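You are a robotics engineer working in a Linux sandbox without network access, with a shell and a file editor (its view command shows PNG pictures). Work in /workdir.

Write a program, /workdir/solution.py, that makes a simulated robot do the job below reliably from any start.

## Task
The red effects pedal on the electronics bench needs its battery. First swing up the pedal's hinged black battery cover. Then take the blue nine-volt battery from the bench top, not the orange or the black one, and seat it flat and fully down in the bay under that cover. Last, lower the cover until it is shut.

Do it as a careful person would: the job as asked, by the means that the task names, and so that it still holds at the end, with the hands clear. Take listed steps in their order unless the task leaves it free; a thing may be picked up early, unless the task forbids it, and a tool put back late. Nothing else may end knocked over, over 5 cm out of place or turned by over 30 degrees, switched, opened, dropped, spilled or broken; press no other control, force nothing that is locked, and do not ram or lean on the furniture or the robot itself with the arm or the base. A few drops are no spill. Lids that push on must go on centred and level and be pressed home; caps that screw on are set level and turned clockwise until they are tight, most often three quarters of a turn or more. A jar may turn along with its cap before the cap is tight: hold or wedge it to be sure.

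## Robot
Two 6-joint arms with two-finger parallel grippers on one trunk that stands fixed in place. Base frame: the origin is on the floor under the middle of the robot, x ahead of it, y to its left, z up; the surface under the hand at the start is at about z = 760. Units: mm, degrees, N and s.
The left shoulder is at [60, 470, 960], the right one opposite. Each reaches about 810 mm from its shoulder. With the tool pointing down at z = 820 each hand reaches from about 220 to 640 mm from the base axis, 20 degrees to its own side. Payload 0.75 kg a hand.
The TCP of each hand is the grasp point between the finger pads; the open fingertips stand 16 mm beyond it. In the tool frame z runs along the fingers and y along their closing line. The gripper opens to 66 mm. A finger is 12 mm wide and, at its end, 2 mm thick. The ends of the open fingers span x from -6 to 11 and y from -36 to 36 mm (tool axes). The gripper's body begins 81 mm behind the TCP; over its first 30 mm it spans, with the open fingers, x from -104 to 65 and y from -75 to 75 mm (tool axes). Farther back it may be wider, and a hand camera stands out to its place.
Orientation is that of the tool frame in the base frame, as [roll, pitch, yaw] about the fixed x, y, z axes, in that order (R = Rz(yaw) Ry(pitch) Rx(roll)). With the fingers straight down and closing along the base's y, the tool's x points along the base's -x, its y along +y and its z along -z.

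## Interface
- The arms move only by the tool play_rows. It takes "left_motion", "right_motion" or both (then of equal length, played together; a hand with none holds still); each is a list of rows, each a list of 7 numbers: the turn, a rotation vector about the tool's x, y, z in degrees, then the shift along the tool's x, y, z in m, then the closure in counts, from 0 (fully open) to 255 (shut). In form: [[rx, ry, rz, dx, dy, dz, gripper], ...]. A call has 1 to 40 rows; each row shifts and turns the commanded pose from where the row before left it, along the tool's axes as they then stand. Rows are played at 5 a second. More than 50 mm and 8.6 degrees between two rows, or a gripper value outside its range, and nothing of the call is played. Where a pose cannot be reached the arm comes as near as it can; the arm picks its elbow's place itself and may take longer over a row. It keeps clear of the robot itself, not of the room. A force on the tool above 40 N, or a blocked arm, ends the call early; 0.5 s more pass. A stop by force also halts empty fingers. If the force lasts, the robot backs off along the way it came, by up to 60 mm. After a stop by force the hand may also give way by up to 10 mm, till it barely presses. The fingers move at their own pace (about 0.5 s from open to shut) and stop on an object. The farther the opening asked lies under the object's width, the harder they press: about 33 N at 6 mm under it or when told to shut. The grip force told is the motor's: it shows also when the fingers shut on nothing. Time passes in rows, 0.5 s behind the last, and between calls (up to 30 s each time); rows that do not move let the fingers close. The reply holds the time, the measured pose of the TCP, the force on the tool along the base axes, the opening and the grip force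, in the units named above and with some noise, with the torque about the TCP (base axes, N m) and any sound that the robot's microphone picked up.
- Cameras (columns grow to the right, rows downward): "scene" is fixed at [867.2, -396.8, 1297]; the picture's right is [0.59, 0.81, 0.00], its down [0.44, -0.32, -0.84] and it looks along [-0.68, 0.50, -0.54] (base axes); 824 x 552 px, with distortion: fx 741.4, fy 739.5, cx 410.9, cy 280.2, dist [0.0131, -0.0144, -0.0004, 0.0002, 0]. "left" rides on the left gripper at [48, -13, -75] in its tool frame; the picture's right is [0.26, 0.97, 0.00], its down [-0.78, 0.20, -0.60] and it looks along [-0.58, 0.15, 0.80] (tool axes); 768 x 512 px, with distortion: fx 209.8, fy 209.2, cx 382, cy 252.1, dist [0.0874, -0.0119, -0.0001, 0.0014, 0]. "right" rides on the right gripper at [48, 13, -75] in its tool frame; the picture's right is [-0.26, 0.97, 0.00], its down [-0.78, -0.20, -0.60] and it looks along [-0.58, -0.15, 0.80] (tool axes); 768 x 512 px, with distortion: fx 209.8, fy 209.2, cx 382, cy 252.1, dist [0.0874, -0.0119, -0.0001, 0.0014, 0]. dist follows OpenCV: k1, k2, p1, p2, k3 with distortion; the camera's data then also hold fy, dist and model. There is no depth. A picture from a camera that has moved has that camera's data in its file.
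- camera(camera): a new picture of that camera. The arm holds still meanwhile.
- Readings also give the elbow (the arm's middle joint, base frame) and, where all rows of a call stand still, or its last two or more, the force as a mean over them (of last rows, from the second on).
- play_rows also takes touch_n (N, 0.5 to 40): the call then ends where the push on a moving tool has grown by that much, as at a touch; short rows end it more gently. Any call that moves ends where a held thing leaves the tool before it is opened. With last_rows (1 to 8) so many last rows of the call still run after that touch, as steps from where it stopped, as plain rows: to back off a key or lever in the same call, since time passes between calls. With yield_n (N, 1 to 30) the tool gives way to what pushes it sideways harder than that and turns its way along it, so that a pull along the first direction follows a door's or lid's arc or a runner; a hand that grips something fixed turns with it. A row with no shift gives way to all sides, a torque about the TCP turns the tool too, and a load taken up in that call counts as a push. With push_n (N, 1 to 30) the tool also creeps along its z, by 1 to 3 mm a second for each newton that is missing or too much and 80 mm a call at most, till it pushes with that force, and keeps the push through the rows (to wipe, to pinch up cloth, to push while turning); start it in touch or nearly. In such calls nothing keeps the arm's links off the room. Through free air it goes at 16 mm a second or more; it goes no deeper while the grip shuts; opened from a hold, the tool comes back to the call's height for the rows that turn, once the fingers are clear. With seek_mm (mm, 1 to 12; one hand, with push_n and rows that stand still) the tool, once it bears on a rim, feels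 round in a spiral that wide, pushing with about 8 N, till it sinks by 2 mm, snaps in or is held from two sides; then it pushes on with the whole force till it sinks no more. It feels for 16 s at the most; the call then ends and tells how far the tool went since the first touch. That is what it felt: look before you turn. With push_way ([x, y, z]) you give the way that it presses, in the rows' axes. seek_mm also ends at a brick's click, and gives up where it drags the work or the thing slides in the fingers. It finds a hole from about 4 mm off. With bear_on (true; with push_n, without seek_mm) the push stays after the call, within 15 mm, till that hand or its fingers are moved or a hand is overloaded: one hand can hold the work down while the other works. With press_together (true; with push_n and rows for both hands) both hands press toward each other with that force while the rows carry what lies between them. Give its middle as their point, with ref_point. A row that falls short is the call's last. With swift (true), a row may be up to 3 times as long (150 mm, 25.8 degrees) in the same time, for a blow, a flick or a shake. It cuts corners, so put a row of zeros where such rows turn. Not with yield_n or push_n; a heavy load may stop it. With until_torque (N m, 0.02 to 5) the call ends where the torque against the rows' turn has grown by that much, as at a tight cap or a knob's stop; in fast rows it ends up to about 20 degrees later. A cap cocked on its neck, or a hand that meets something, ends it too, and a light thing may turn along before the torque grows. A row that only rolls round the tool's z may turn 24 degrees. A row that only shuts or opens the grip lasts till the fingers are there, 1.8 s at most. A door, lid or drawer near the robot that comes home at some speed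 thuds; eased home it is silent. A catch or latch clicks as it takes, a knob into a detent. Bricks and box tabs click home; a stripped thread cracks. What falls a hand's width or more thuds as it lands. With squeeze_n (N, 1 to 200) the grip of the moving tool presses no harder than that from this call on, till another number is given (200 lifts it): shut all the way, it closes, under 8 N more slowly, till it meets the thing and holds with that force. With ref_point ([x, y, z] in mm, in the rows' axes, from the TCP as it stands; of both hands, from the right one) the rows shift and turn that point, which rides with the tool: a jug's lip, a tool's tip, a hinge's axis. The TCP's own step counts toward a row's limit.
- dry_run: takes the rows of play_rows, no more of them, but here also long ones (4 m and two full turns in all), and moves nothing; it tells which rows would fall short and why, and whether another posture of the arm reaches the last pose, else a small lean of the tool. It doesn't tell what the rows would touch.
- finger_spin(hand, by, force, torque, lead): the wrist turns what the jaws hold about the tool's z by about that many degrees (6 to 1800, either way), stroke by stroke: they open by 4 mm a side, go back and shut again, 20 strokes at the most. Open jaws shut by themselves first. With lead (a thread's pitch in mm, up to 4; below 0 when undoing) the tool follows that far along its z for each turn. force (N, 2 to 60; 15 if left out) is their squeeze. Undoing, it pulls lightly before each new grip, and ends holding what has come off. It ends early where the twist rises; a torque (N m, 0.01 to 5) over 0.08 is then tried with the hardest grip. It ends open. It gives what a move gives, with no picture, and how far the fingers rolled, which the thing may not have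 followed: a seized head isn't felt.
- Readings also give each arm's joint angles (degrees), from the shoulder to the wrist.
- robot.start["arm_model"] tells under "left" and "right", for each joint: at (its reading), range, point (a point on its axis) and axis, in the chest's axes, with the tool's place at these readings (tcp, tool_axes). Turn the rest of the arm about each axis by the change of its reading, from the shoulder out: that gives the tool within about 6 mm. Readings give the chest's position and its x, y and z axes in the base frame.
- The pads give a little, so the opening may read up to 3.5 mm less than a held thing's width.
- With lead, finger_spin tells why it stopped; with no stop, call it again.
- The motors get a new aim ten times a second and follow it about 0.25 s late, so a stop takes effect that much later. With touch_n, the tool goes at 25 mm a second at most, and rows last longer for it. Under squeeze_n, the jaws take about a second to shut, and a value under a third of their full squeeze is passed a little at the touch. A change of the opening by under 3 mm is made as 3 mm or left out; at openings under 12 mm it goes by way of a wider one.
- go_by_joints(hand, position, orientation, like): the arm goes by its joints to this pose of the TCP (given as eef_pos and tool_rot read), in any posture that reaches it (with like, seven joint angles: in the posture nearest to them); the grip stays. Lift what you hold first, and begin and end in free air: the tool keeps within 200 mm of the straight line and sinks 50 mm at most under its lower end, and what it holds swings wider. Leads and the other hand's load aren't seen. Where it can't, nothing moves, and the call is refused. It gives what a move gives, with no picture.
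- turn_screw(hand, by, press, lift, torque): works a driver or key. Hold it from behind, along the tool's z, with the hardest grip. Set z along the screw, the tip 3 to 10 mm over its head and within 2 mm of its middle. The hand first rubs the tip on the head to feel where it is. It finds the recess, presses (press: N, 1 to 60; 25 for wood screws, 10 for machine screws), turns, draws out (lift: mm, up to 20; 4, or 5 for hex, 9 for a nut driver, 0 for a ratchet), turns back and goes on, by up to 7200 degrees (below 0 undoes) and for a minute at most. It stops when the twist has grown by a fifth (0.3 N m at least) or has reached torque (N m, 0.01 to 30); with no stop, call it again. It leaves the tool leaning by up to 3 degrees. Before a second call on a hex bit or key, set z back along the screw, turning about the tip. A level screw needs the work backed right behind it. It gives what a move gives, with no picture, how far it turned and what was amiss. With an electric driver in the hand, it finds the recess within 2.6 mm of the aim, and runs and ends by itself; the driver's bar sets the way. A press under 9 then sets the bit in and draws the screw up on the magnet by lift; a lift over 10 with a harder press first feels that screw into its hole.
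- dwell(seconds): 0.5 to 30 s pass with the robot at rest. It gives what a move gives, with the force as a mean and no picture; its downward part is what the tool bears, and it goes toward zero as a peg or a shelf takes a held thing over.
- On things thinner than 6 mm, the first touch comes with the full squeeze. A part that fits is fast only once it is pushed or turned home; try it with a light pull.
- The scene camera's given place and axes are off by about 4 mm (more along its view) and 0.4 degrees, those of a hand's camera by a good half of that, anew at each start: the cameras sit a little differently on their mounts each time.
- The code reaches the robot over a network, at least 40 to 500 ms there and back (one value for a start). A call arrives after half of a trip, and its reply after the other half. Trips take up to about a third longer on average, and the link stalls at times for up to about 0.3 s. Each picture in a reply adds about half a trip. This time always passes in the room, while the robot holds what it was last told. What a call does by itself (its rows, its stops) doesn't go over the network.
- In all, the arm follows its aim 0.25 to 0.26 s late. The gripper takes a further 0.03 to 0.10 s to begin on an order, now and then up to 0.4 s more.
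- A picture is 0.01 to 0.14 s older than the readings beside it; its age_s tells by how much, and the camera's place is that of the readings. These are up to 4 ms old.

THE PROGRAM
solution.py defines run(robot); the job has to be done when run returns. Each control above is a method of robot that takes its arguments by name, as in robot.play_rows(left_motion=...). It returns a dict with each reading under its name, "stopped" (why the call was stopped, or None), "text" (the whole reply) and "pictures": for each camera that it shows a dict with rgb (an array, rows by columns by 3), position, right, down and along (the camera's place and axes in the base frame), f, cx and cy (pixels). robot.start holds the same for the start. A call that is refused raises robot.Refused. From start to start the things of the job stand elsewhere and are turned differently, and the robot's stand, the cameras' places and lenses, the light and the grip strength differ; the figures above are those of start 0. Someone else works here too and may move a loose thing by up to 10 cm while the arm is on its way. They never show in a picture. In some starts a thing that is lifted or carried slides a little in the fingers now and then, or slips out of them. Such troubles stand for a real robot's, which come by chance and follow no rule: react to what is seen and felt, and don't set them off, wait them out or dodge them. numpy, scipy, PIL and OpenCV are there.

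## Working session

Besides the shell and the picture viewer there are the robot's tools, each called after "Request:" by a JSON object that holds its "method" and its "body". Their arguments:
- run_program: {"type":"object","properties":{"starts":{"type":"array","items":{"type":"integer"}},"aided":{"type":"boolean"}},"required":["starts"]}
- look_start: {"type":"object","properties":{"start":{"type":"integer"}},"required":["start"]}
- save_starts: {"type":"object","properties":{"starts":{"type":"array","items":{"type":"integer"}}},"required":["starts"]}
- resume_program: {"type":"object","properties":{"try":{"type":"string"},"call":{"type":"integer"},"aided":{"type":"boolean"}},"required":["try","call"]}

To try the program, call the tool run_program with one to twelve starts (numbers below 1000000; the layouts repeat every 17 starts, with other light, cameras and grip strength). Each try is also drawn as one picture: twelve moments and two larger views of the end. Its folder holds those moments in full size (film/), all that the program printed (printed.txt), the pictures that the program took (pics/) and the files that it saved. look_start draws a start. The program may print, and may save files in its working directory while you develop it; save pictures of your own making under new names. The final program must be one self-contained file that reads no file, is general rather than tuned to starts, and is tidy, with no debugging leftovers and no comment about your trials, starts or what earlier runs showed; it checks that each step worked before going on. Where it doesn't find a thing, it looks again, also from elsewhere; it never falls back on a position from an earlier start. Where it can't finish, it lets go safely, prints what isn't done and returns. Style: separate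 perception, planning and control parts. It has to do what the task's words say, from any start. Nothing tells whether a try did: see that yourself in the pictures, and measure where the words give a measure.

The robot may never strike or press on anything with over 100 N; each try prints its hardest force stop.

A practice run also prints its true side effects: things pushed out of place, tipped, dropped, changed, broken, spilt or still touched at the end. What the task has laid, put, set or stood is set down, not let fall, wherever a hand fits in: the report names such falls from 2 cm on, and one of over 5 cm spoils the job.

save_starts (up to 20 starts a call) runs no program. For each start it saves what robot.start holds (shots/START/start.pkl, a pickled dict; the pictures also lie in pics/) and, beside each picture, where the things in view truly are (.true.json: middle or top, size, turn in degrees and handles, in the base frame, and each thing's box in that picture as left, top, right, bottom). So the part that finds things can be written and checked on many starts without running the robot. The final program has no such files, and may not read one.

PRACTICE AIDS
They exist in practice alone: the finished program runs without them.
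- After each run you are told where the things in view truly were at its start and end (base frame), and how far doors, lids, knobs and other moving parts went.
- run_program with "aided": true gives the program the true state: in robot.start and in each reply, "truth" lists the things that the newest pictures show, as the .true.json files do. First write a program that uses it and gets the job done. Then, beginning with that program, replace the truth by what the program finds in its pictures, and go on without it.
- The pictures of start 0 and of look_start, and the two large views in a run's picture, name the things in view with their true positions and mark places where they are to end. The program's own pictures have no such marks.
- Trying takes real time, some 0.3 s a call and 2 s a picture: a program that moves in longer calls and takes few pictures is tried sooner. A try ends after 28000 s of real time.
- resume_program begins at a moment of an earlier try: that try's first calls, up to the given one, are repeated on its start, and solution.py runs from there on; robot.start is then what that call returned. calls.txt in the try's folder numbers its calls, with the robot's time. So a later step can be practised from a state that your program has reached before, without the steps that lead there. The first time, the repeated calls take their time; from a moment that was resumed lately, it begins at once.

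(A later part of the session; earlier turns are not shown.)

View /workdir/m1.png

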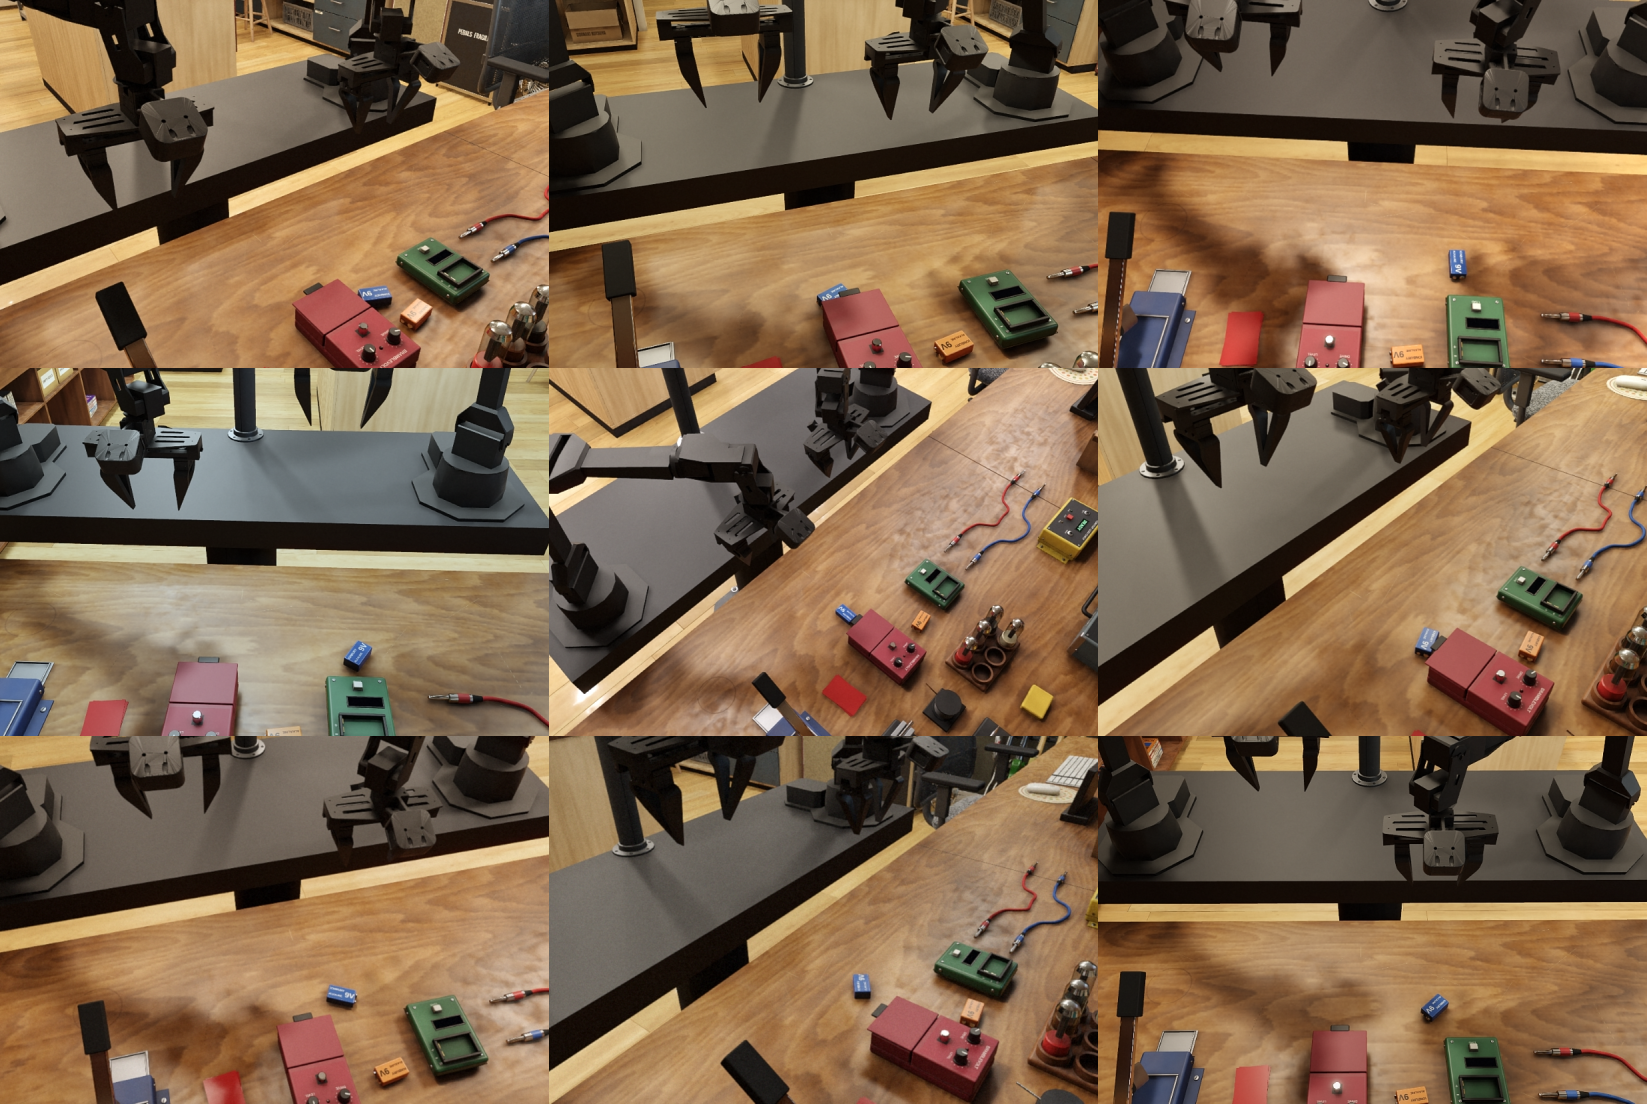

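View /workdir/m2.png

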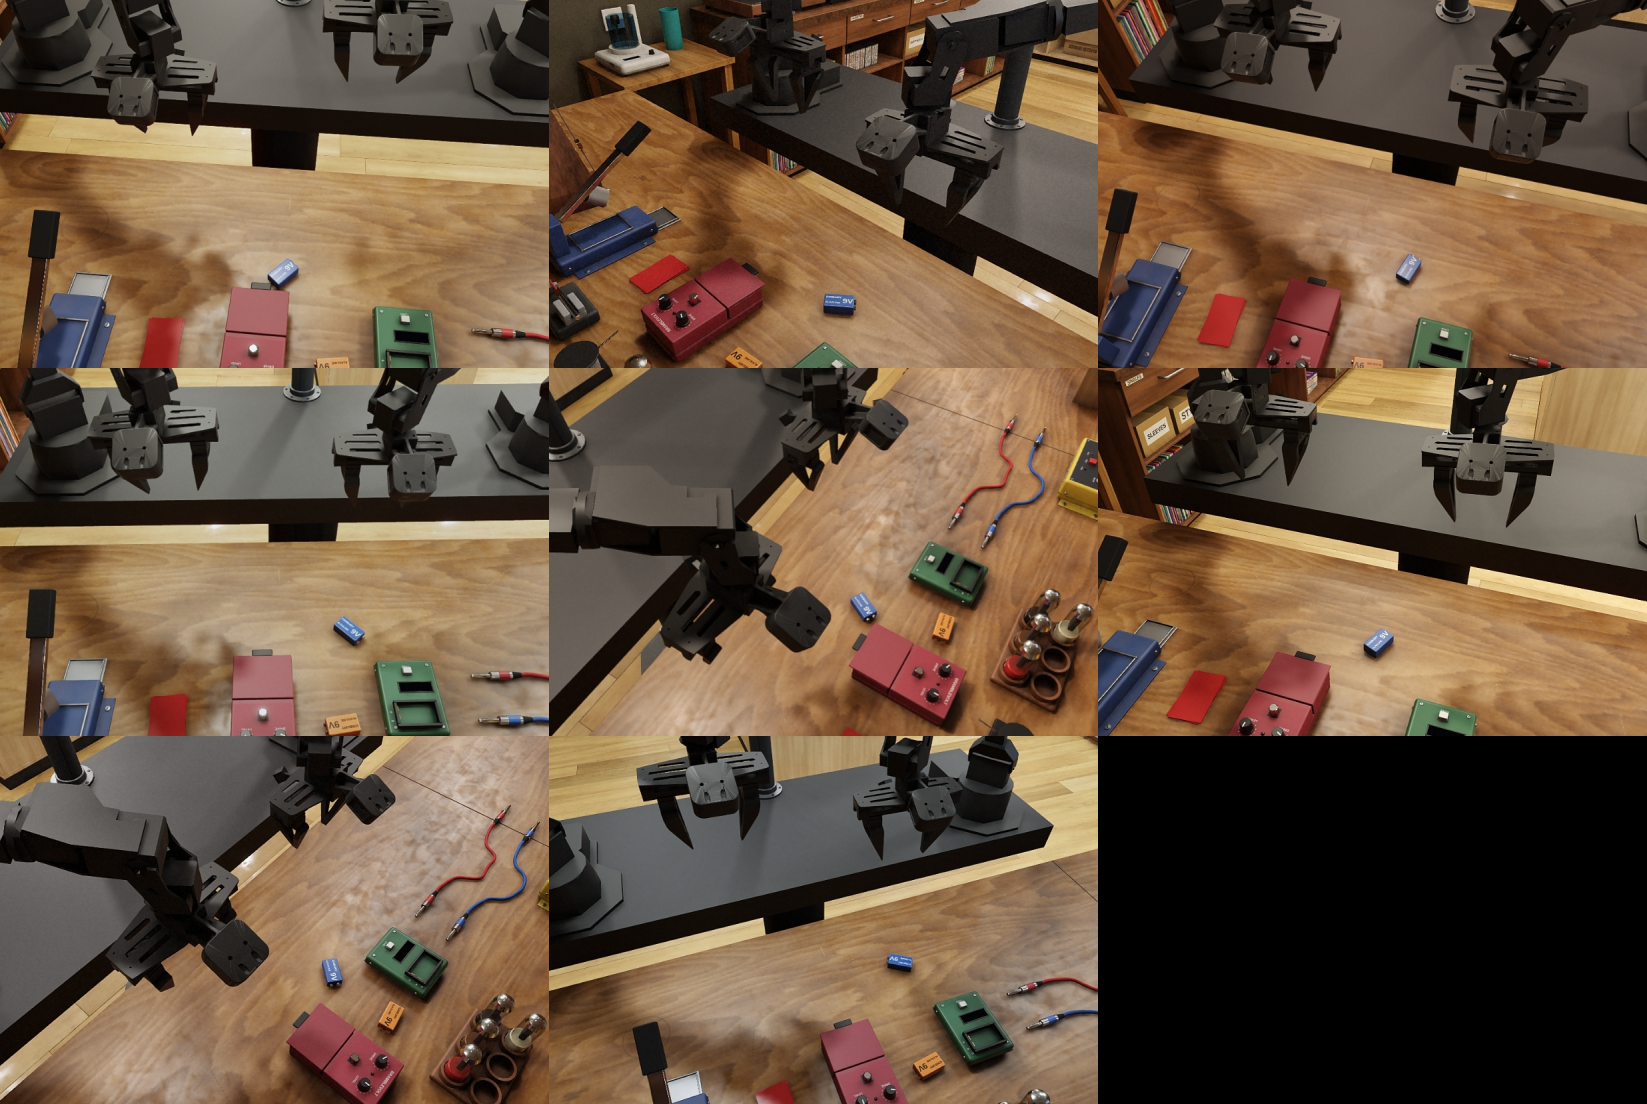

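```bash
cd /workdir; python3 -c "
import cv2,numpy as np,json
out=[]
for s in [1,5,7,10,13,14]:
    im=cv2.imread(f'shots/{s}/pics/000_scene.png')
    T=json.load(open(f'shots/{s}/pics/000_scene.true.json'))['things']
    b=[t for t in T if t['name']=='overdrive battery cover'][0]['box']
    cx,cy=(b[0]+b[2])//2,(b[1]+b[3])//2
    im=cv2.copyMakeBorder(im,200,200,200,200,0)
    out.append(cv2.resize(im[cy+200-100:cy+200+100,cx+200-110:cx+200+110],None,fx=2.6,fy=2.6,interpolation=cv2.INTER_CUBIC))
cv2.imwrite('m1.png',np.vstack([np.hstack(out[:3]),np.hstack(out[3:])]))
"; python3 -c "
import mujoco; print(mujoco.__version__)"; python3 -c "
import json
for s in [4,13,9]:
  seen={}
  for c in ['scene','left','right']:
    for t in json.load(open(f'/workdir/shots/{s}/pics/000_{c}.true.json'))['things']:
        seen[(t['name'],tuple(t.get('centre',t.get('top'))))]=t
  print('--',s)
  for k,t in seen.items(): print(k,t.get('size'),t.get('foot_top_z'),t.get('handles'))
"
```

```text
3.10.0
-- 4
('overdrive battery cover', (521.0, -100.0, 802.0)) None None [[484.0, -100.0, 802.0]]
('nine-volt battery', (448.0, -92.0, 768.0)) [45.0, 26.0, 17.0] [760.0, 777.0] None
('overdrive battery bay', (527.0, -100.0, 778.0)) [54.0, 32.0] None None
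('pick punch lever', (555.0, -370.0, 903.0)) None None [[506.0, -370.0, 947.0]]
('battery tester load button', (514.0, 110.0, 792.0)) None None [[514.0, 110.0, 795.0]]
('overdrive footswitch', (584.0, -100.0, 810.0)) None None [[584.0, -100.0, 816.0]]
('battery tester', (550.0, 110.0, 779.0)) [85.0, 115.0, 37.0] [760.0, 797.0] None
('celluloid strip', (570.0, -235.0, 762.0)) [50.0, 80.0, 2.0] [761.0, 763.0] None
('celluloid strip', (570.0, -235.0, 761.0)) [50.0, 80.0, 2.0] [760.0, 761.0] None
('overdrive level knob', (616.0, -122.0, 813.0)) None None [[616.0, -122.0, 814.0]]
('overdrive pedal', (570.0, -100.0, 782.0)) [85.0, 150.0, 44.0] [760.0, 804.0] None
('overdrive drive knob', (616.0, -78.0, 813.0)) None None [[616.0, -78.0, 814.0]]
('nine-volt battery', (585.0, 10.0, 768.0)) [45.0, 26.0, 17.0] [760.0, 777.0] None
('second red patch lead plug', (510.0, 243.0, 766.0)) [12.0, 12.0, 62.0] [760.0, 773.0] None
('second blue patch lead plug', (580.0, 233.0, 766.0)) [12.0, 12.0, 62.0] [760.0, 773.0] None
('wired jack plug', (710.0, -245.0, 796.0)) [99.0, 8.0, 9.0] [792.0, 801.0] None
-- 13
('overdrive battery cover', (521.0, -50.0, 802.0)) None None [[484.0, -50.0, 802.0]]
('nine-volt battery', (454.0, 26.0, 768.0)) [45.0, 26.0, 17.0] [760.0, 777.0] None
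('overdrive battery bay', (527.0, -50.0, 778.0)) [54.0, 32.0] None None
('pick punch lever', (555.0, -320.0, 903.0)) None None [[506.0, -320.0, 947.0]]
('battery tester load button', (514.0, 160.0, 792.0)) None None [[514.0, 160.0, 795.0]]
('celluloid strip', (570.0, -185.0, 762.0)) [50.0, 80.0, 2.0] [761.0, 763.0] None
('celluloid strip', (570.0, -185.0, 761.0)) [50.0, 80.0, 2.0] [760.0, 761.0] None
('battery tester', (550.0, 160.0, 779.0)) [85.0, 115.0, 37.0] [760.0, 797.0] None
('overdrive footswitch', (584.0, -50.0, 810.0)) None None [[584.0, -50.0, 816.0]]
('overdrive level knob', (616.0, -72.0, 813.0)) None None [[616.0, -72.0, 814.0]]
('overdrive pedal', (570.0, -50.0, 782.0)) [85.0, 150.0, 44.0] [760.0, 804.0] None
('nine-volt battery', (585.0, 60.0, 768.0)) [45.0, 26.0, 17.0] [760.0, 777.0] None
('overdrive drive knob', (616.0, -28.0, 813.0)) None None [[616.0, -28.0, 814.0]]
('second red patch lead plug', (510.0, 293.0, 766.0)) [12.0, 12.0, 62.0] [760.0, 773.0] None
('metronome pendulum', (544.0, -502.0, 884.0)) None None None
('metronome tempo weight', (541.0, -501.0, 873.0)) None None [[539.0, -501.0, 873.0]]
-- 9
('overdrive battery cover', (571.0, 0.0, 802.0)) None None [[534.0, 0.0, 802.0]]
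('nine-volt battery', (493.0, 30.0, 768.0)) [45.0, 26.0, 17.0] [760.0, 777.0] None
('overdrive battery bay', (577.0, 0.0, 778.0)) [54.0, 32.0] None None
('pick punch lever', (605.0, -270.0, 903.0)) None None [[556.0, -270.0, 947.0]]
('celluloid strip', (620.0, -135.0, 762.0)) [50.0, 80.0, 2.0] [761.0, 763.0] None
('celluloid strip', (620.0, -135.0, 761.0)) [50.0, 80.0, 2.0] [760.0, 761.0] None
('overdrive footswitch', (634.0, 0.0, 810.0)) None None [[634.0, 0.0, 816.0]]
('overdrive level knob', (666.0, -22.0, 813.0)) None None [[666.0, -22.0, 814.0]]
('overdrive pedal', (620.0, 0.0, 782.0)) [85.0, 150.0, 44.0] [760.0, 804.0] None
('battery tester load button', (564.0, 210.0, 792.0)) None None [[564.0, 210.0, 795.0]]
('overdrive drive knob', (666.0, 22.0, 813.0)) None None [[666.0, 22.0, 814.0]]
('metronome pendulum', (594.0, -452.0, 884.0)) None None None
('metronome tempo weight', (591.0, -451.0, 873.0)) None None [[589.0, -451.0, 873.0]]
('metronome catch', (579.0, -411.0, 780.0)) None None [[576.0, -410.0, 779.0]]
('battery tester', (600.0, 210.0, 779.0)) [85.0, 115.0, 37.0] [760.0, 797.0] None
('nine-volt battery', (635.0, 110.0, 768.0)) [45.0, 26.0, 17.0] [760.0, 777.0] None
```

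View /workdir/m1.png

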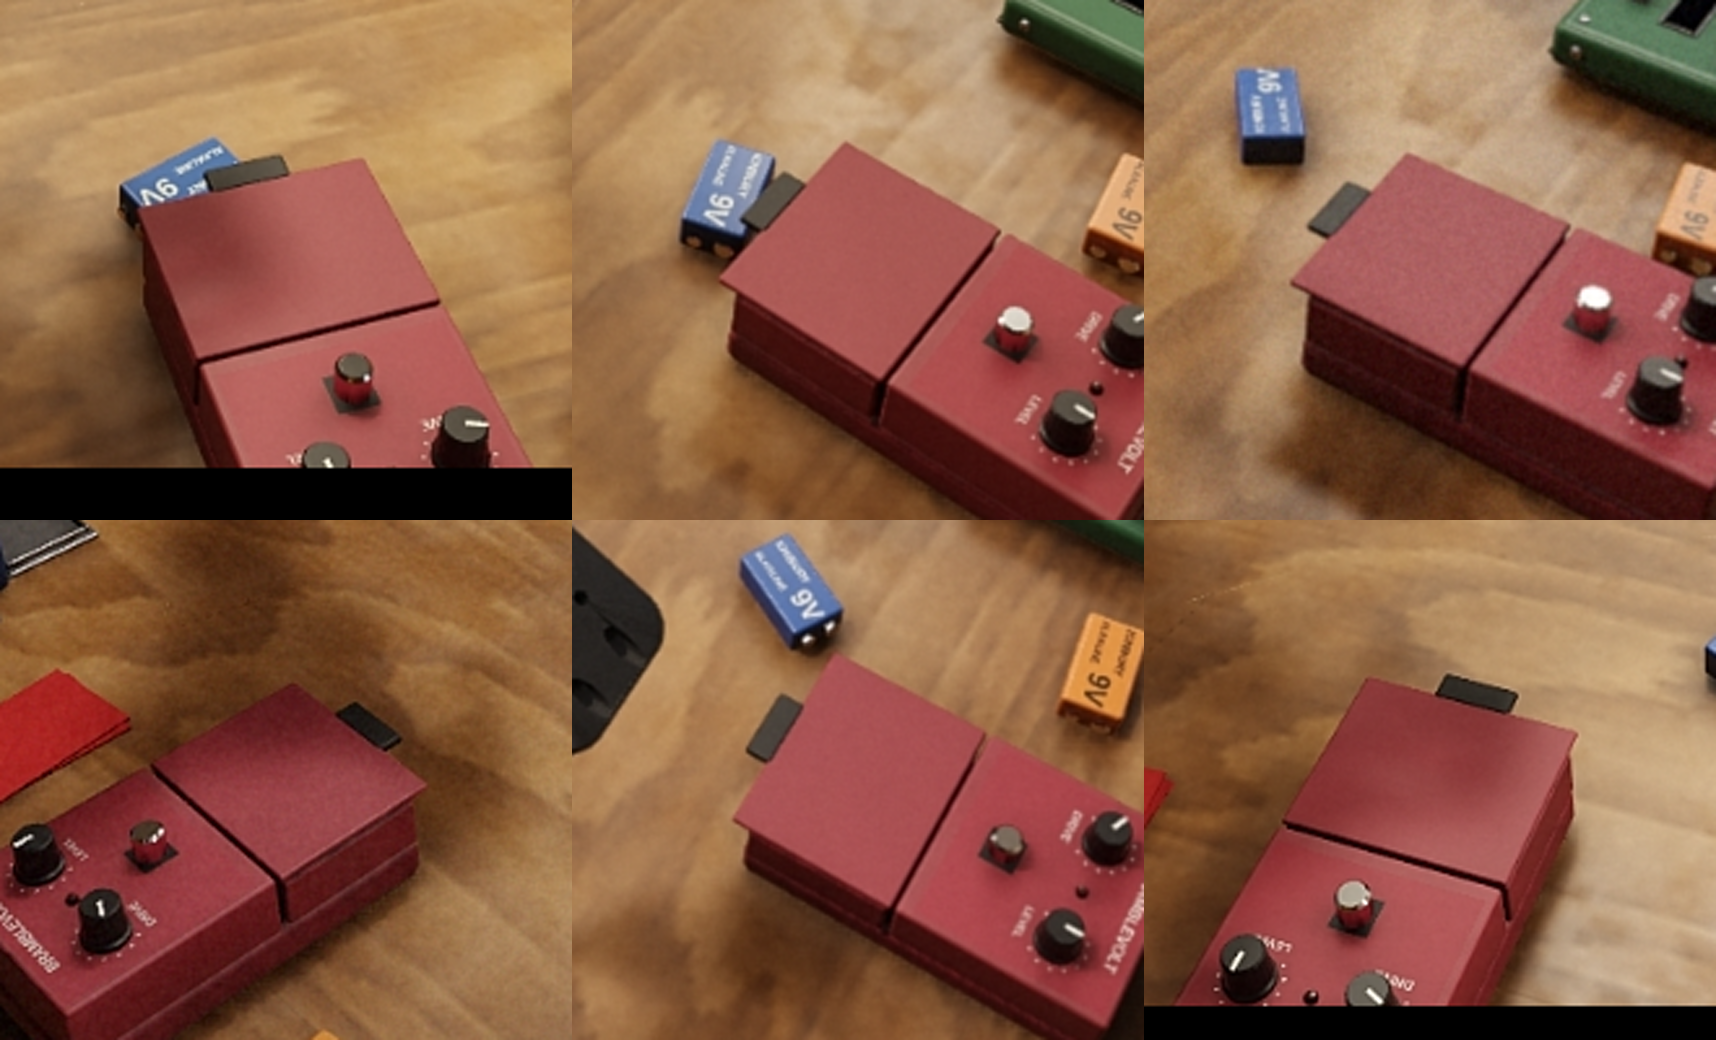

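```bash
mkdir -p /workdir/dev && cd /workdir/dev && cat > base0.py <<'EOF'
import pickle
import numpy as np
import cv2
from scipy.spatial.transform import Rotation as Rot

def unit(v):
    v=np.asarray(v,float); return v/np.linalg.norm(v)
def rv(v): return Rot.from_rotvec(np.asarray(v,float),degrees=True).as_matrix()
def vr(R): return Rot.from_matrix(R).as_rotvec(degrees=True)
def tool(z,y):
    z=unit(z); y=np.asarray(y,float); y=unit(y-z*(y@z)); return np.column_stack([np.cross(y,z),y,z])
def tilted(tilt,az,close_az=None):
    t,a=np.radians(tilt),np.radians(az)
    c=np.radians(az+90 if close_az is None else close_az)
    return tool([np.sin(t)*np.cos(a),np.sin(t)*np.sin(a),-np.cos(t)],[np.cos(c),np.sin(c),0])

class Arm:
    def __init__(s,robot,side):
        s.robot=robot; s.side=side; s.last=robot.start; s.grip=0
        s.cp,s.cR=s.pose(); s.log=[]
    def pose(s):
        return np.array(s.last[s.side+'_eef_pos'],float),Rot.from_euler('xyz',s.last[s.side+'_tool_rot'],degrees=True).as_matrix()
    def rows(s,path,step=30,turn=7):
        rows=[]; p,R=s.cp,s.cR
        for q,Q in path:
            w=vr(R.T@Q); n=max(1,int(np.ceil(max(np.linalg.norm(q-p)/step,np.linalg.norm(w)/turn))))
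            d=(q-p)/n
            for i in range(n):
                rows.append([*map(float,w/n),*map(float,R.T@d/1000),int(s.grip)]); R=R@rv(w/n)
            p=np.array(q,float)
        return rows,p,R
    def play(s,rows,**kw):
        for i in range(0,len(rows),40):
            s.last=s.robot.play_rows(**{s.side+'_motion':rows[i:i+40]},**kw)
            if s.last['stopped']: break
        return s.last
    def go(s,path,step=30,turn=7,tag='',**kw):
        rows,p,R=s.rows([(np.array(q,float),Q) for q,Q in path],step,turn)
        r=s.play(rows,**kw); s.cp,s.cR=p,R
        s.show(tag)
        if r['stopped']:
            print(r['text']); s.cp,s.cR=s.pose()
        return r
    def show(s,tag):
        m,M=s.pose(); r=s.last
        print(tag,'t',r['time'],'cmd',s.cp.round(1),'err',(m-s.cp).round(1),'rot',vr(M@s.cR.T).round(1),'F',r[s.side+'_contact_force'],'q',r[s.side+'_joint angles'],'open',r[s.side+'_opening'],r['stopped'],list(r.get('pictures',{})))
    def hold(s,grip,n=3,**kw):
        s.grip=grip; r=s.play([[0,0,0,0,0,0,int(grip)]]*n,**kw); s.show('hold'); return r
def truth(r,name):
    return [t for t in r.get('truth',[]) if t['name']==name]
EOF
cat > e1.py <<'EOF'
def run(robot):
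    a=Arm(robot,'right')
    print(robot.start.keys()); print(type(robot.start['truth'])); print(str(robot.start['truth'])[:600])
    print([m for m in dir(robot) if not m.startswith('_')])
    def shot(*cams):
        for c in cams:
            r=robot.camera(camera=c)
        return r
    r=a.go([([430,-60,900],tilted(0,0))],tag='A'); print(r['text']); print(r.keys())
    a.hold(0); a.hold(0)
    r=shot('right'); print(r['text']); print(r.keys())
    a.go([([450,-50,860],tilted(20,0))],tag='B'); shot('right','scene')
    a.hold(255,5); shot('right')
    a.go([([450,-50,830],tilted(45,0))],tag='C'); shot('right','scene')
    a.go([([450,-50,800],tilted(60,0))],tag='D'); shot('right','scene')
    for i in range(4): a.go([(a.cp+[1,0,0],a.cR)],tag='x+1')
    for i in range(4): a.go([(a.cp+[0,0,1],a.cR)],tag='z+1')
    for i in range(4): a.go([(a.cp+[0,1,0],a.cR)],tag='y+1')
    for i in range(4): a.go([(a.cp+[0,-2,0],a.cR)],tag='y-2')
    for i in range(4): a.go([(a.cp+[0,0,-2],a.cR)],tag='z-2')
    a.go([([450,-50,900],tilted(30,0))],tag='E'); a.hold(0); shot('right','scene')
    a.go([([520,-50,900],tilted(30,0))],tag='F'); shot('right','scene')
EOF
cat base0.py e1.py > ../solution.py
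```

```text
(no output)
```

Request:
{"method": "run_program", "body": {"starts": [10], "aided": true}}

```text
start 10: the program ran to its end; ended at 34 s after 42 calls; force stops 0; side effects: none; picture: runs/002_start10/film.png
truly, at the start (base frame, mm): overdrive battery cover middle [521.0, -50.0, 802.0], turned to -0.0 degrees (shut 0.0, open 100.0); nine-volt battery middle [419.0, 75.0, 768.0], turned 129.0 degrees; overdrive battery bay top [527.0, -50.0, 778.0], turned -90.0 degrees; battery tester load button middle [514.0, 160.0, 792.0], slid to -0.0 (shut 0.0, open 3.0); battery tester middle [550.0, 160.0, 779.0], turned -90.0 degrees; second red patch lead plug middle [510.0, 293.0, 766.0], turned -179.0 degrees; nine-volt battery middle [585.0, 60.0, 768.0], turned -82.0 degrees; second blue patch lead plug middle [580.0, 283.0, 766.0], turned -179.0 degrees; pick punch lever middle [555.0, -320.0, 903.0], turned to -0.0 degrees (shut 0.0, open 50.0); overdrive footswitch middle [584.0, -50.0, 810.0], slid to -0.0 (shut 0.0, open 3.0); overdrive drive knob middle [616.0, -28.0, 813.0], turned to 67.5 degrees (shut 0.0, open 270.0); celluloid strip middle [570.0, -185.0, 762.0], turned -84.0 degrees; overdrive pedal middle [570.0, -50.0, 782.0], turned -90.0 degrees; celluloid strip middle [570.0, -185.0, 761.0], turned -90.0 degrees; overdrive level knob middle [616.0, -72.0, 813.0], turned to 135.0 degrees (shut 0.0, open 270.0); vacuum tube middle [706.0, 140.0, 821.0], turned -90.0 degrees
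truly, at the end (base frame, mm): overdrive battery cover middle [521.0, -50.0, 802.0], turned to -0.0 degrees (shut 0.0, open 100.0); nine-volt battery middle [419.0, 75.0, 768.0], turned 129.0 degrees; overdrive battery bay top [527.0, -50.0, 778.0], turned -90.0 degrees; overdrive footswitch middle [584.0, -50.0, 810.0], slid to -0.0 (shut 0.0, open 3.0); overdrive level knob middle [616.0, -72.0, 813.0], turned to 135.0 degrees (shut 0.0, open 270.0); overdrive drive knob middle [616.0, -28.0, 813.0], turned to 67.5 degrees (shut 0.0, open 270.0); overdrive pedal middle [570.0, -50.0, 782.0], turned -90.0 degrees; nine-volt battery middle [585.0, 60.0, 768.0], turned -82.0 degrees; celluloid strip middle [570.0, -185.0, 762.0], turned -84.0 degrees; celluloid strip middle [570.0, -185.0, 761.0], turned -90.0 degrees; vacuum tube middle [706.0, 40.0, 821.0], turned -90.0 degrees; battery tester load button middle [514.0, 160.0, 792.0], slid to -0.0 (shut 0.0, open 3.0); vacuum tube middle [706.0, 90.0, 821.0], turned -90.0 degrees; battery tester middle [550.0, 160.0, 779.0], turned -90.0 degrees; solder reel middle [727.0, -70.0, 786.0], turned -90.0 degrees; wired jack plug middle [710.0, -194.0, 796.0], turned -90.0 degrees
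truly, parts that move: overdrive battery cover turns from 0 (shut) to 100 (open) degrees: -0 at the start, -0 to -0 on the way, -0 at the end; battery tester load button slides from 0 (shut) to 3 (open) mm: -0 at the start, -0 to -0 on the way, -0 at the end; pick punch lever turns from 0 (shut) to 50 (open) degrees: -0 at the start, -0 to -0 on the way, -0 at the end; overdrive footswitch slides from 0 (shut) to 3 (open) mm: -0 at the start, -0 to -0 on the way, -0 at the end; overdrive drive knob turns from 0 (shut) to 270 (open) degrees: 67.5 at the start, 67.5 to 67.5 on the way, 67.5 at the end; overdrive level knob turns from 0 (shut) to 270 (open) degrees: 135 at the start, 135 to 135 on the way, 135 at the end

z+1 t 18.9 cmd [454. -50. 804.] err [0.3 0.8 0.7] rot [ 0.1 -0.  -0.1] F [-2.4, -3.4, 2.3] q [62.3, 48.1, 0.0, 86.8, -84.7, 50.3, 125.4] open 0.0 None []
y+1 t 19.8 cmd [454. -49. 804.] err [ 0.3 -0.3  0.7] rot [ 0.1 -0.  -0.1] F [-1.6, -2.9, 1.8] q [62.3, 48.1, 0.0, 86.8, -84.6, 50.3, 125.4] open 0.0 None []
y+1 t 20.6 cmd [454. -48. 804.] err [ 0.2 -1.5  0.4] rot [ 0.   0.1 -0.2] F [-5.5, -10.3, 4.6] q [62.3, 48.1, 0.0, 86.8, -84.5, 50.3, 125.2] open 0.0 None []
y+1 t 21.4 cmd [454. -47. 804.] err [ 0.7 -1.4  1.3] rot [ 0.1  0.1 -0.1] F [-5.6, -10.5, 4.1] q [62.3, 48.1, 0.0, 86.5, -84.2, 50.3, 124.9] open 0.0 None []
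y+1 t 22.2 cmd [454. -46. 804.] err [ 1.1 -1.   2.7] rot [ 0.2  0.1 -0.1] F [-5.3, -11.9, 4.0] q [62.3, 48.1, 0.0, 86.1, -84.1, 50.4, 124.6] open 0.0 None []
y-2 t 23.1 cmd [454. -48. 804.] err [1.2 1.1 2.7] rot [ 0.3  0.1 -0.3] F [0.2, 0.0, 1.8] q [62.3, 48.1, 0.0, 86.1, -84.0, 50.4, 124.7] open 0.0 None []
y-2 t 23.9 cmd [454. -50. 804.] err [0.9 2.  1.7] rot [ 0.2  0.1 -0.1] F [2.7, 6.9, 0.0] q [62.3, 48.1, 0.0, 86.4, -84.3, 50.4, 125.0] open 0.0 None []
y-2 t 24.7 cmd [454. -52. 804.] err [ 0.5  1.5 -0.5] rot [-0.1  0.1 -0.3] F [3.1, 7.5, -1.7] q [62.2, 48.1, 0.0, 87.0, -84.6, 50.4, 125.4] open 0.0 None []
y-2 t 25.5 cmd [454. -54. 804.] err [-0.8  0.6 -3.3] rot [-0.4  0.2 -0.2] F [2.9, 9.5, -2.3] q [62.2, 48.1, 0.0, 87.6, -85.0, 50.4, 125.9] open 0.0 None []
z-2 t 26.4 cmd [454. -54. 802.] err [-0.7  0.6 -1.1] rot [-0.3  0.1 -0.2] F [0.2, 3.6, -1.3] q [62.2, 48.1, 0.0, 87.7, -85.1, 50.3, 126.1] open 0.0 None []
z-2 t 27.2 cmd [454. -54. 800.] err [-0.4  0.8  1.1] rot [-0.2 -0.  -0.3] F [-1.2, -0.1, 1.7] q [62.1, 48.1, 0.0, 87.7, -85.3, 50.3, 126.3] open 0.0 None []
z-2 t 28.0 cmd [454. -54. 798.] err [-0.4  0.9  3.3] rot [-0.   0.  -0.3] F [-4.0, -5.3, 3.6] q [62.1, 48.1, 0.0, 87.7, -85.4, 50.3, 126.5] open 0.0 None []
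z-2 t 28.9 cmd [454. -54. 796.] err [0.6 1.  5.7] rot [ 0.3 -0.2 -0.3] F [-1.4, -0.9, 4.5] q [62.1, 48.1, 0.0, 87.7, -85.8, 50.3, 127.0] open 0.0 None []
E t 30.5 cmd [450. -50. 900.] err [ -1.2  -2.3 -20.1] rot [-1.6  0.7  0. ] F [0.7, 0.9, -7.6] q [55.5, 38.1, 0.0, 72.4, -29.9, 56.9, 68.8] open 0.0 None []
hold t 32.1 cmd [450. -50. 900.] err [ -0.9  -1.1 -17.7] rot [-1.4  0.9 -0.1] F [1.5, 2.7, -6.3] q [55.4, 38.1, 0.0, 71.9, -29.4, 57.2, 68.4] open 66.1 None []
F t 33.8 cmd [520. -50. 900.] err [-1.3  0.   4.4] rot [ 0.3 -0.2  0. ] F [-15.4, -19.1, -1.2] q [49.5, 45.5, 0.0, 54.3, -25.5, 61.8, 58.0] open 66.1 None []
```

```bash
cd /workdir/runs; ls . 002_start10 002_start10/pics 002_start10/film; head -75 002_start10/printed.txt | cut -c1-420; head -8 002_start10/calls.txt | cut -c1-200
```

```text
.:
002_start10

002_start10:
calls.txt
film
film.png
pics
printed.txt
solution.py

002_start10/film:
00_0s.png
01_6s.png
02_6s.png
03_11s.png
04_12s.png
05_17s.png
06_17s.png
07_23s.png
08_29s.png
09_32s.png
10_34s.png
11_34s.png

002_start10/pics:
000_left.json
000_left.png
000_right.json
000_right.png
000_scene.json
000_scene.png
004_right.json
004_right.png
007_right.json
007_right.png
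008_scene.json
008_scene.png
010_right.json
010_right.png
012_right.json
012_right.png
013_scene.json
013_scene.png
015_right.json
015_right.png
016_scene.json
016_scene.png
042_right.json
042_right.png
043_scene.json
043_scene.png
045_right.json
045_right.png
046_scene.json
046_scene.png
dict_keys(['stopped', 'text', 'time', 'left_eef_pos', 'left_tool_rot', 'left_contact_force', 'left_wrist_torque', 'left_opening', 'left_grasp_force', 'left_joint angles', 'left_elbow', 'right_eef_pos', 'right_tool_rot', 'right_contact_force', 'right_wrist_torque', 'right_opening', 'right_grasp_force', 'right_joint angles', 'right_elbow', 'chest position', 'chest axes', 'truth', 'pictures', 'arm_model'])
<class 'list'>
[{'name': 'overdrive battery cover', 'centre': [521.0, -50.0, 802.0], 'handles': [[484.0, -50.0, 802.0]], 'moves': 'turns', 'axis': [0.0, 1.0, 0.0], 'pivot': [558.0, -50.0, 803.0], 'now': -0.0, 'shut_open': [0.0, 100.0]}, {'name': 'nine-volt battery', 'centre': [419.0, 75.0, 768.0], 'size': [45.0, 26.0, 17.0], 'yaw': 129.0, 'tilt': 0, 'foot_top_z': [760.0, 777.0]}, {'name': 'overdrive battery bay', 'top': [527.0, -50
['Refused', 'start']
A t 1.8 cmd [430. -60. 900.] err [-1.5  0.9  4.2] rot [ 0.1 -0.2  0. ] F [-17.0, -17.6, -4.0] q [48.1, 44.5, 0.0, 51.0, 0.0, 84.4, 48.1] open 66.1 None []
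time: 1.8
left_eef_pos: [380.8, 172.8, 977.6]
left_tool_rot: [179.4, -0.6, 179.9]
left_contact_force: [0.1, -1.0, 0.6]
left_wrist_torque: [0.26, 0.2, -0.02]
left_opening: 66.1
left_grasp_force: 0.1
left_joint angles: [42.8, 17.1, 0.0, 82.9, 0.1, 80.9, 42.7]
left_elbow: [166.1, 372.1, 1228.9]
right_eef_pos: [428.5, -59.1, 904.2]
right_tool_rot: [179.9, 0.2, -180.0]
right_contact_force: [-17.0, -17.6, -4.0]
right_wrist_torque: [0.35, -0.23, -0.04]
right_opening: 66.1
right_grasp_force: 0.1
right_joint angles: [48.1, 44.5, 0.0, 51.0, 0.0, 84.4, 48.1]
right_elbow: [229.1, -282.0, 1132.0]
right joints allow a turn about the tool's z of: [120.0, -220.0]
chest position: [-0.0, 0.1, 960.1]
chest axes: [[1.0, 0.0, 0.0], [0.0, 1.0, 0.0], [0.0, 0.0, 1.0]]
dict_keys(['stopped', 'text', 'time', 'left_eef_pos', 'left_tool_rot', 'left_contact_force', 'left_wrist_torque', 'left_opening', 'left_grasp_force', 'left_joint angles', 'left_elbow', 'right_eef_pos', 'right_tool_rot', 'right_contact_force', 'right_wrist_torque', 'right_opening', 'right_grasp_force', 'right_joint angles', 'right_elbow', "right joints allow a turn about the tool's z of", 'chest position', 'chest axes
hold t 3.1 cmd [430. -60. 900.] err [-0.4  1.7  4.1] rot [ 0.2 -0.2  0. ] F [-17.4, -17.7, -3.3] q [48.1, 44.8, 0.0, 50.4, 0.0, 84.6, 48.1] open 66.1 None []
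hold t 4.3 cmd [430. -60. 900.] err [-0.3  1.8  4.1] rot [ 0.2 -0.2 -0.1] F [-14.7, -15.9, -2.2] q [48.1, 44.8, 0.0, 50.3, 0.0, 84.6, 48.1] open 66.1 None []
taken
dict_keys(['stopped', 'text', 'taken', 'truth', 'pictures'])
B t 6.0 cmd [450. -50. 860.] err [ -1.   -3.5 -18. ] rot [-1.4  1.3 -0.4] F [15.6, 18.8, -3.9] q [52.4, 43.9, 0.0, 66.3, -18.0, 60.6, 60.1] open 66.1 None []
hold t 8.6 cmd [450. -50. 860.] err [ -1.3  -3.  -17.6] rot [-1.3  1.2 -0.1] F [8.2, 10.2, -5.3] q [52.4, 43.8, 0.0, 66.5, -18.0, 60.3, 59.9] open 0.0 None []
C t 10.2 cmd [450. -50. 830.] err [ 1.2 -2.4 -5.1] rot [-0.5  0.8 -0.8] F [6.7, 10.6, -1.4] q [59.1, 42.3, 0.0, 83.2, -57.7, 45.7, 98.5] open 0.0 None []
D t 11.8 cmd [450. -50. 800.] err [3.3 2.7 8. ] rot [ 1.   0.1 -0.3] F [1.7, 0.5, 3.9] q [62.4, 47.6, 0.0, 86.8, -84.3, 50.2, 125.8] open 0.0 None []
x+1 t 13.1 cmd [451. -50. 800.] err [2.5 2.8 7.8] rot [ 0.8 -0.1 -0.2] F [1.2, 1.0, 5.1] q [62.4, 47.7, 0.0, 86.8, -84.7, 50.3, 126.0] open 0.0 None []
x+1 t 13.9 cmd [452. -50. 800.] err [1.2 2.4 6.8] rot [ 0.7 -0.1 -0.2] F [-1.5, -2.0, 4.9] q [62.4, 47.8, 0.0, 86.9, -84.7, 50.3, 126.0] open 0.0 None []
x+1 t 14.8 cmd [453. -50. 800.] err [0.  2.1 5.8] rot [ 0.6 -0.1 -0.3] F [-3.8, -6.8, 5.5] q [62.4, 47.9, 0.0, 86.9, -84.7, 50.3, 126.0] open 0.0 None []
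x+1 t 15.6 cmd [454. -50. 800.] err [-0.6  1.8  4.7] rot [ 0.5 -0.  -0.1] F [-5.5, -10.5, 6.3] q [62.4, 48.0, 0.0, 86.8, -84.7, 50.3, 125.9] open 0.0 None []
z+1 t 16.4 cmd [454. -50. 801.] err [-0.1  1.2  4. ] rot [ 0.4 -0.  -0.2] F [-3.4, -5.7, 4.3] q [62.3, 48.0, 0.0, 86.8, -84.8, 50.3, 125.8] open 0.0 None []
z+1 t 17.3 cmd [454. -50. 802.] err [0.3 0.9 2.9] rot [ 0.3 -0.  -0.2] F [-3.3, -3.4, 3.2] q [62.3, 48.0, 0.0, 86.8, -84.8, 50.3, 125.7] open 0.0 None []
z+1 t 18.1 cmd [454. -50. 803.] err [0.3 0.9 1.8] rot [ 0.2 -0.  -0.2] F [-3.1, -4.2, 2.4] q [62.3, 48.0, 0.0, 86.8, -84.7, 50.3, 125.6] open 0.0 None []
z+1 t 18.9 cmd [454. -50. 804.] err [0.3 0.8 0.7] rot [ 0.1 -0.  -0.1] F [-2.4, -3.4, 2.3] q [62.3, 48.1, 0.0, 86.8, -84.7, 50.3, 125.4] open 0.0 None []
y+1 t 19.8 cmd [454. -49. 804.] err [ 0.3 -0.3  0.7] rot [ 0.1 -0.  -0.1] F [-1.6, -2.9, 1.8] q [62.3, 48.1, 0.0, 86.8, -84.6, 50.3, 125.4] open 0.0 None []
y+1 t 20.6 cmd [454. -48. 804.] err [ 0.2 -1.5  0.4] rot [ 0.   0.1 -0.2] F [-5.5, -10.3, 4.6] q [62.3, 48.1, 0.0, 86.8, -84.5, 50.3, 125.2] open 0.0 None []
y+1 t 21.4 cmd [454. -47. 804.] err [ 0.7 -1.4  1.3] rot [ 0.1  0.1 -0.1] F [-5.6, -10.5, 4.1] q [62.3, 48.1, 0.0, 86.5, -84.2, 50.3, 124.9] open 0.0 None []
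y+1 t 22.2 cmd [454. -46. 804.] err [ 1.1 -1.   2.7] rot [ 0.2  0.1 -0.1] F [-5.3, -11.9, 4.0] q [62.3, 48.1, 0.0, 86.1, -84.1, 50.4, 124.6] open 0.0 None []
y-2 t 23.1 cmd [454. -48. 804.] err [1.2 1.1 2.7] rot [ 0.3  0.1 -0.3] F [0.2, 0.0, 1.8] q [62.3, 48.1, 0.0, 86.1, -84.0, 50.4, 124.7] open 0.0 None []
y-2 t 23.9 cmd [454. -50. 804.] err [0.9 2.  1.7] rot [ 0.2  0.1 -0.1] F [2.7, 6.9, 0.0] q [62.3, 48.1, 0.0, 86.4, -84.3, 50.4, 125.0] open 0.0 None []
y-2 t 24.7 cmd [454. -52. 804.] err [ 0.5  1.5 -0.5] rot [-0.1  0.1 -0.3] F [3.1, 7.5, -1.7] q [62.2, 48.1, 0.0, 87.0, -84.6, 50.4, 125.4] open 0.0 None []
y-2 t 25.5 cmd [454. -54. 804.] err [-0.8  0.6 -3.3] rot [-0.4  0.2 -0.2] F [2.9, 9.5, -2.3] q [62.2, 48.1, 0.0, 87.6, -85.0, 50.4, 125.9] open 0.0 None []
z-2 t 26.4 cmd [454. -54. 802.] err [-0.7  0.6 -1.1] rot [-0.3  0.1 -0.2] F [0.2, 3.6, -1.3] q [62.2, 48.1, 0.0, 87.7, -85.1, 50.3, 126.1] open 0.0 None []
z-2 t 27.2 cmd [454. -54. 800.] err [-0.4  0.8  1.1] rot [-0.2 -0.  -0.3] F [-1.2, -0.1, 1.7] q [62.1, 48.1, 0.0, 87.7, -85.3, 50.3, 126.3] open 0.0 None []
z-2 t 28.0 cmd [454. -54. 798.] err [-0.4  0.9  3.3] rot [-0.   0.  -0.3] F [-4.0, -5.3, 3.6] q [62.1, 48.1, 0.0, 87.7, -85.4, 50.3, 126.5] open 0.0 None []
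z-2 t 28.9 cmd [454. -54. 796.] err [0.6 1.  5.7] rot [ 0.3 -0.2 -0.3] F [-1.4, -0.9, 4.5] q [62.1, 48.1, 0.0, 87.7, -85.8, 50.3, 127.0] open 0.0 None []
E t 30.5 cmd [450. -50. 900.] err [ -1.2  -2.3 -20.1] rot [-1.6  0.7  0. ] F [0.7, 0.9, -7.6] q [55.5, 38.1, 0.0, 72.4, -29.9, 56.9, 68.8] open 0.0 None []
hold t 32.1 cmd [450. -50. 900.] err [ -0.9  -1.1 -17.7] rot [-1.4  0.9 -0.1] F [1.5, 2.7, -6.3] q [55.4, 38.1, 0.0, 71.9, -29.4, 57.2, 68.4] open 66.1 None []
F t 33.8 cmd [520. -50. 900.] err [-1.3  0.   4.4] rot [ 0.3 -0.2  0. ] F [-15.4, -19.1, -1.2] q [49.5, 45.5, 0.0, 54.3, -25.5, 61.8, 58.0] open 66.1 None []
1 1.8 s play_rows
2 3.1 s play_rows
3 4.3 s play_rows
4 4.5 s camera
5 6.0 s play_rows
6 6.2 s camera
7 6.4 s camera
8 8.6 s play_rows
```

View /workdir/runs/002_start10/film.png

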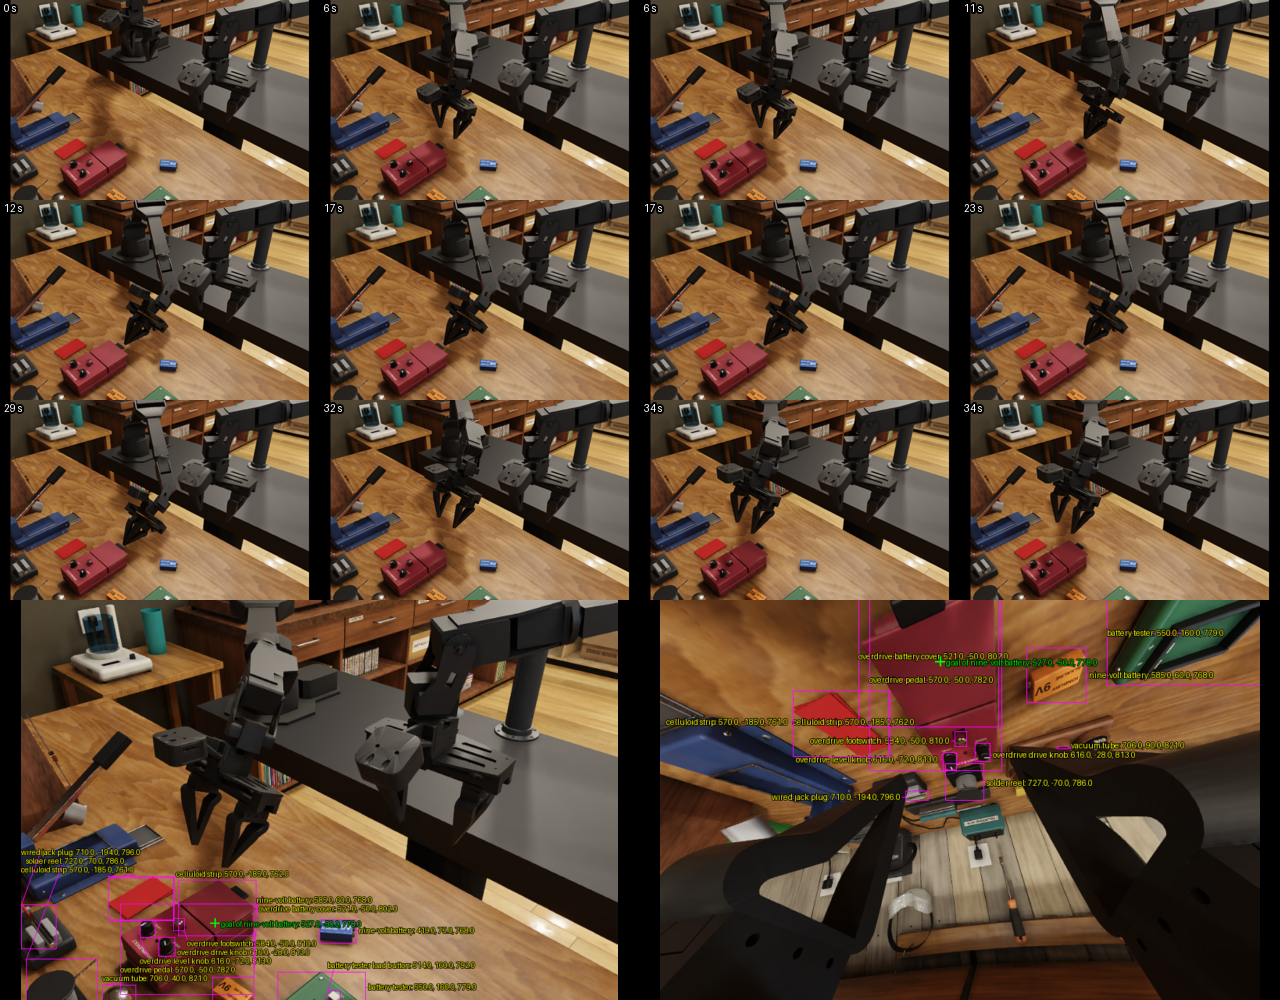

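```bash
cd /workdir/runs/002_start10/pics; python3 -c "
import cv2,numpy as np
n=['004','007','010','012','015','042']
ims=[cv2.imread(f'{k}_right.png') for k in n]
cv2.imwrite('/workdir/m1.png',np.vstack([np.hstack(ims[i:i+2]) for i in (0,2,4)]))"
```

```text
(no output)
```

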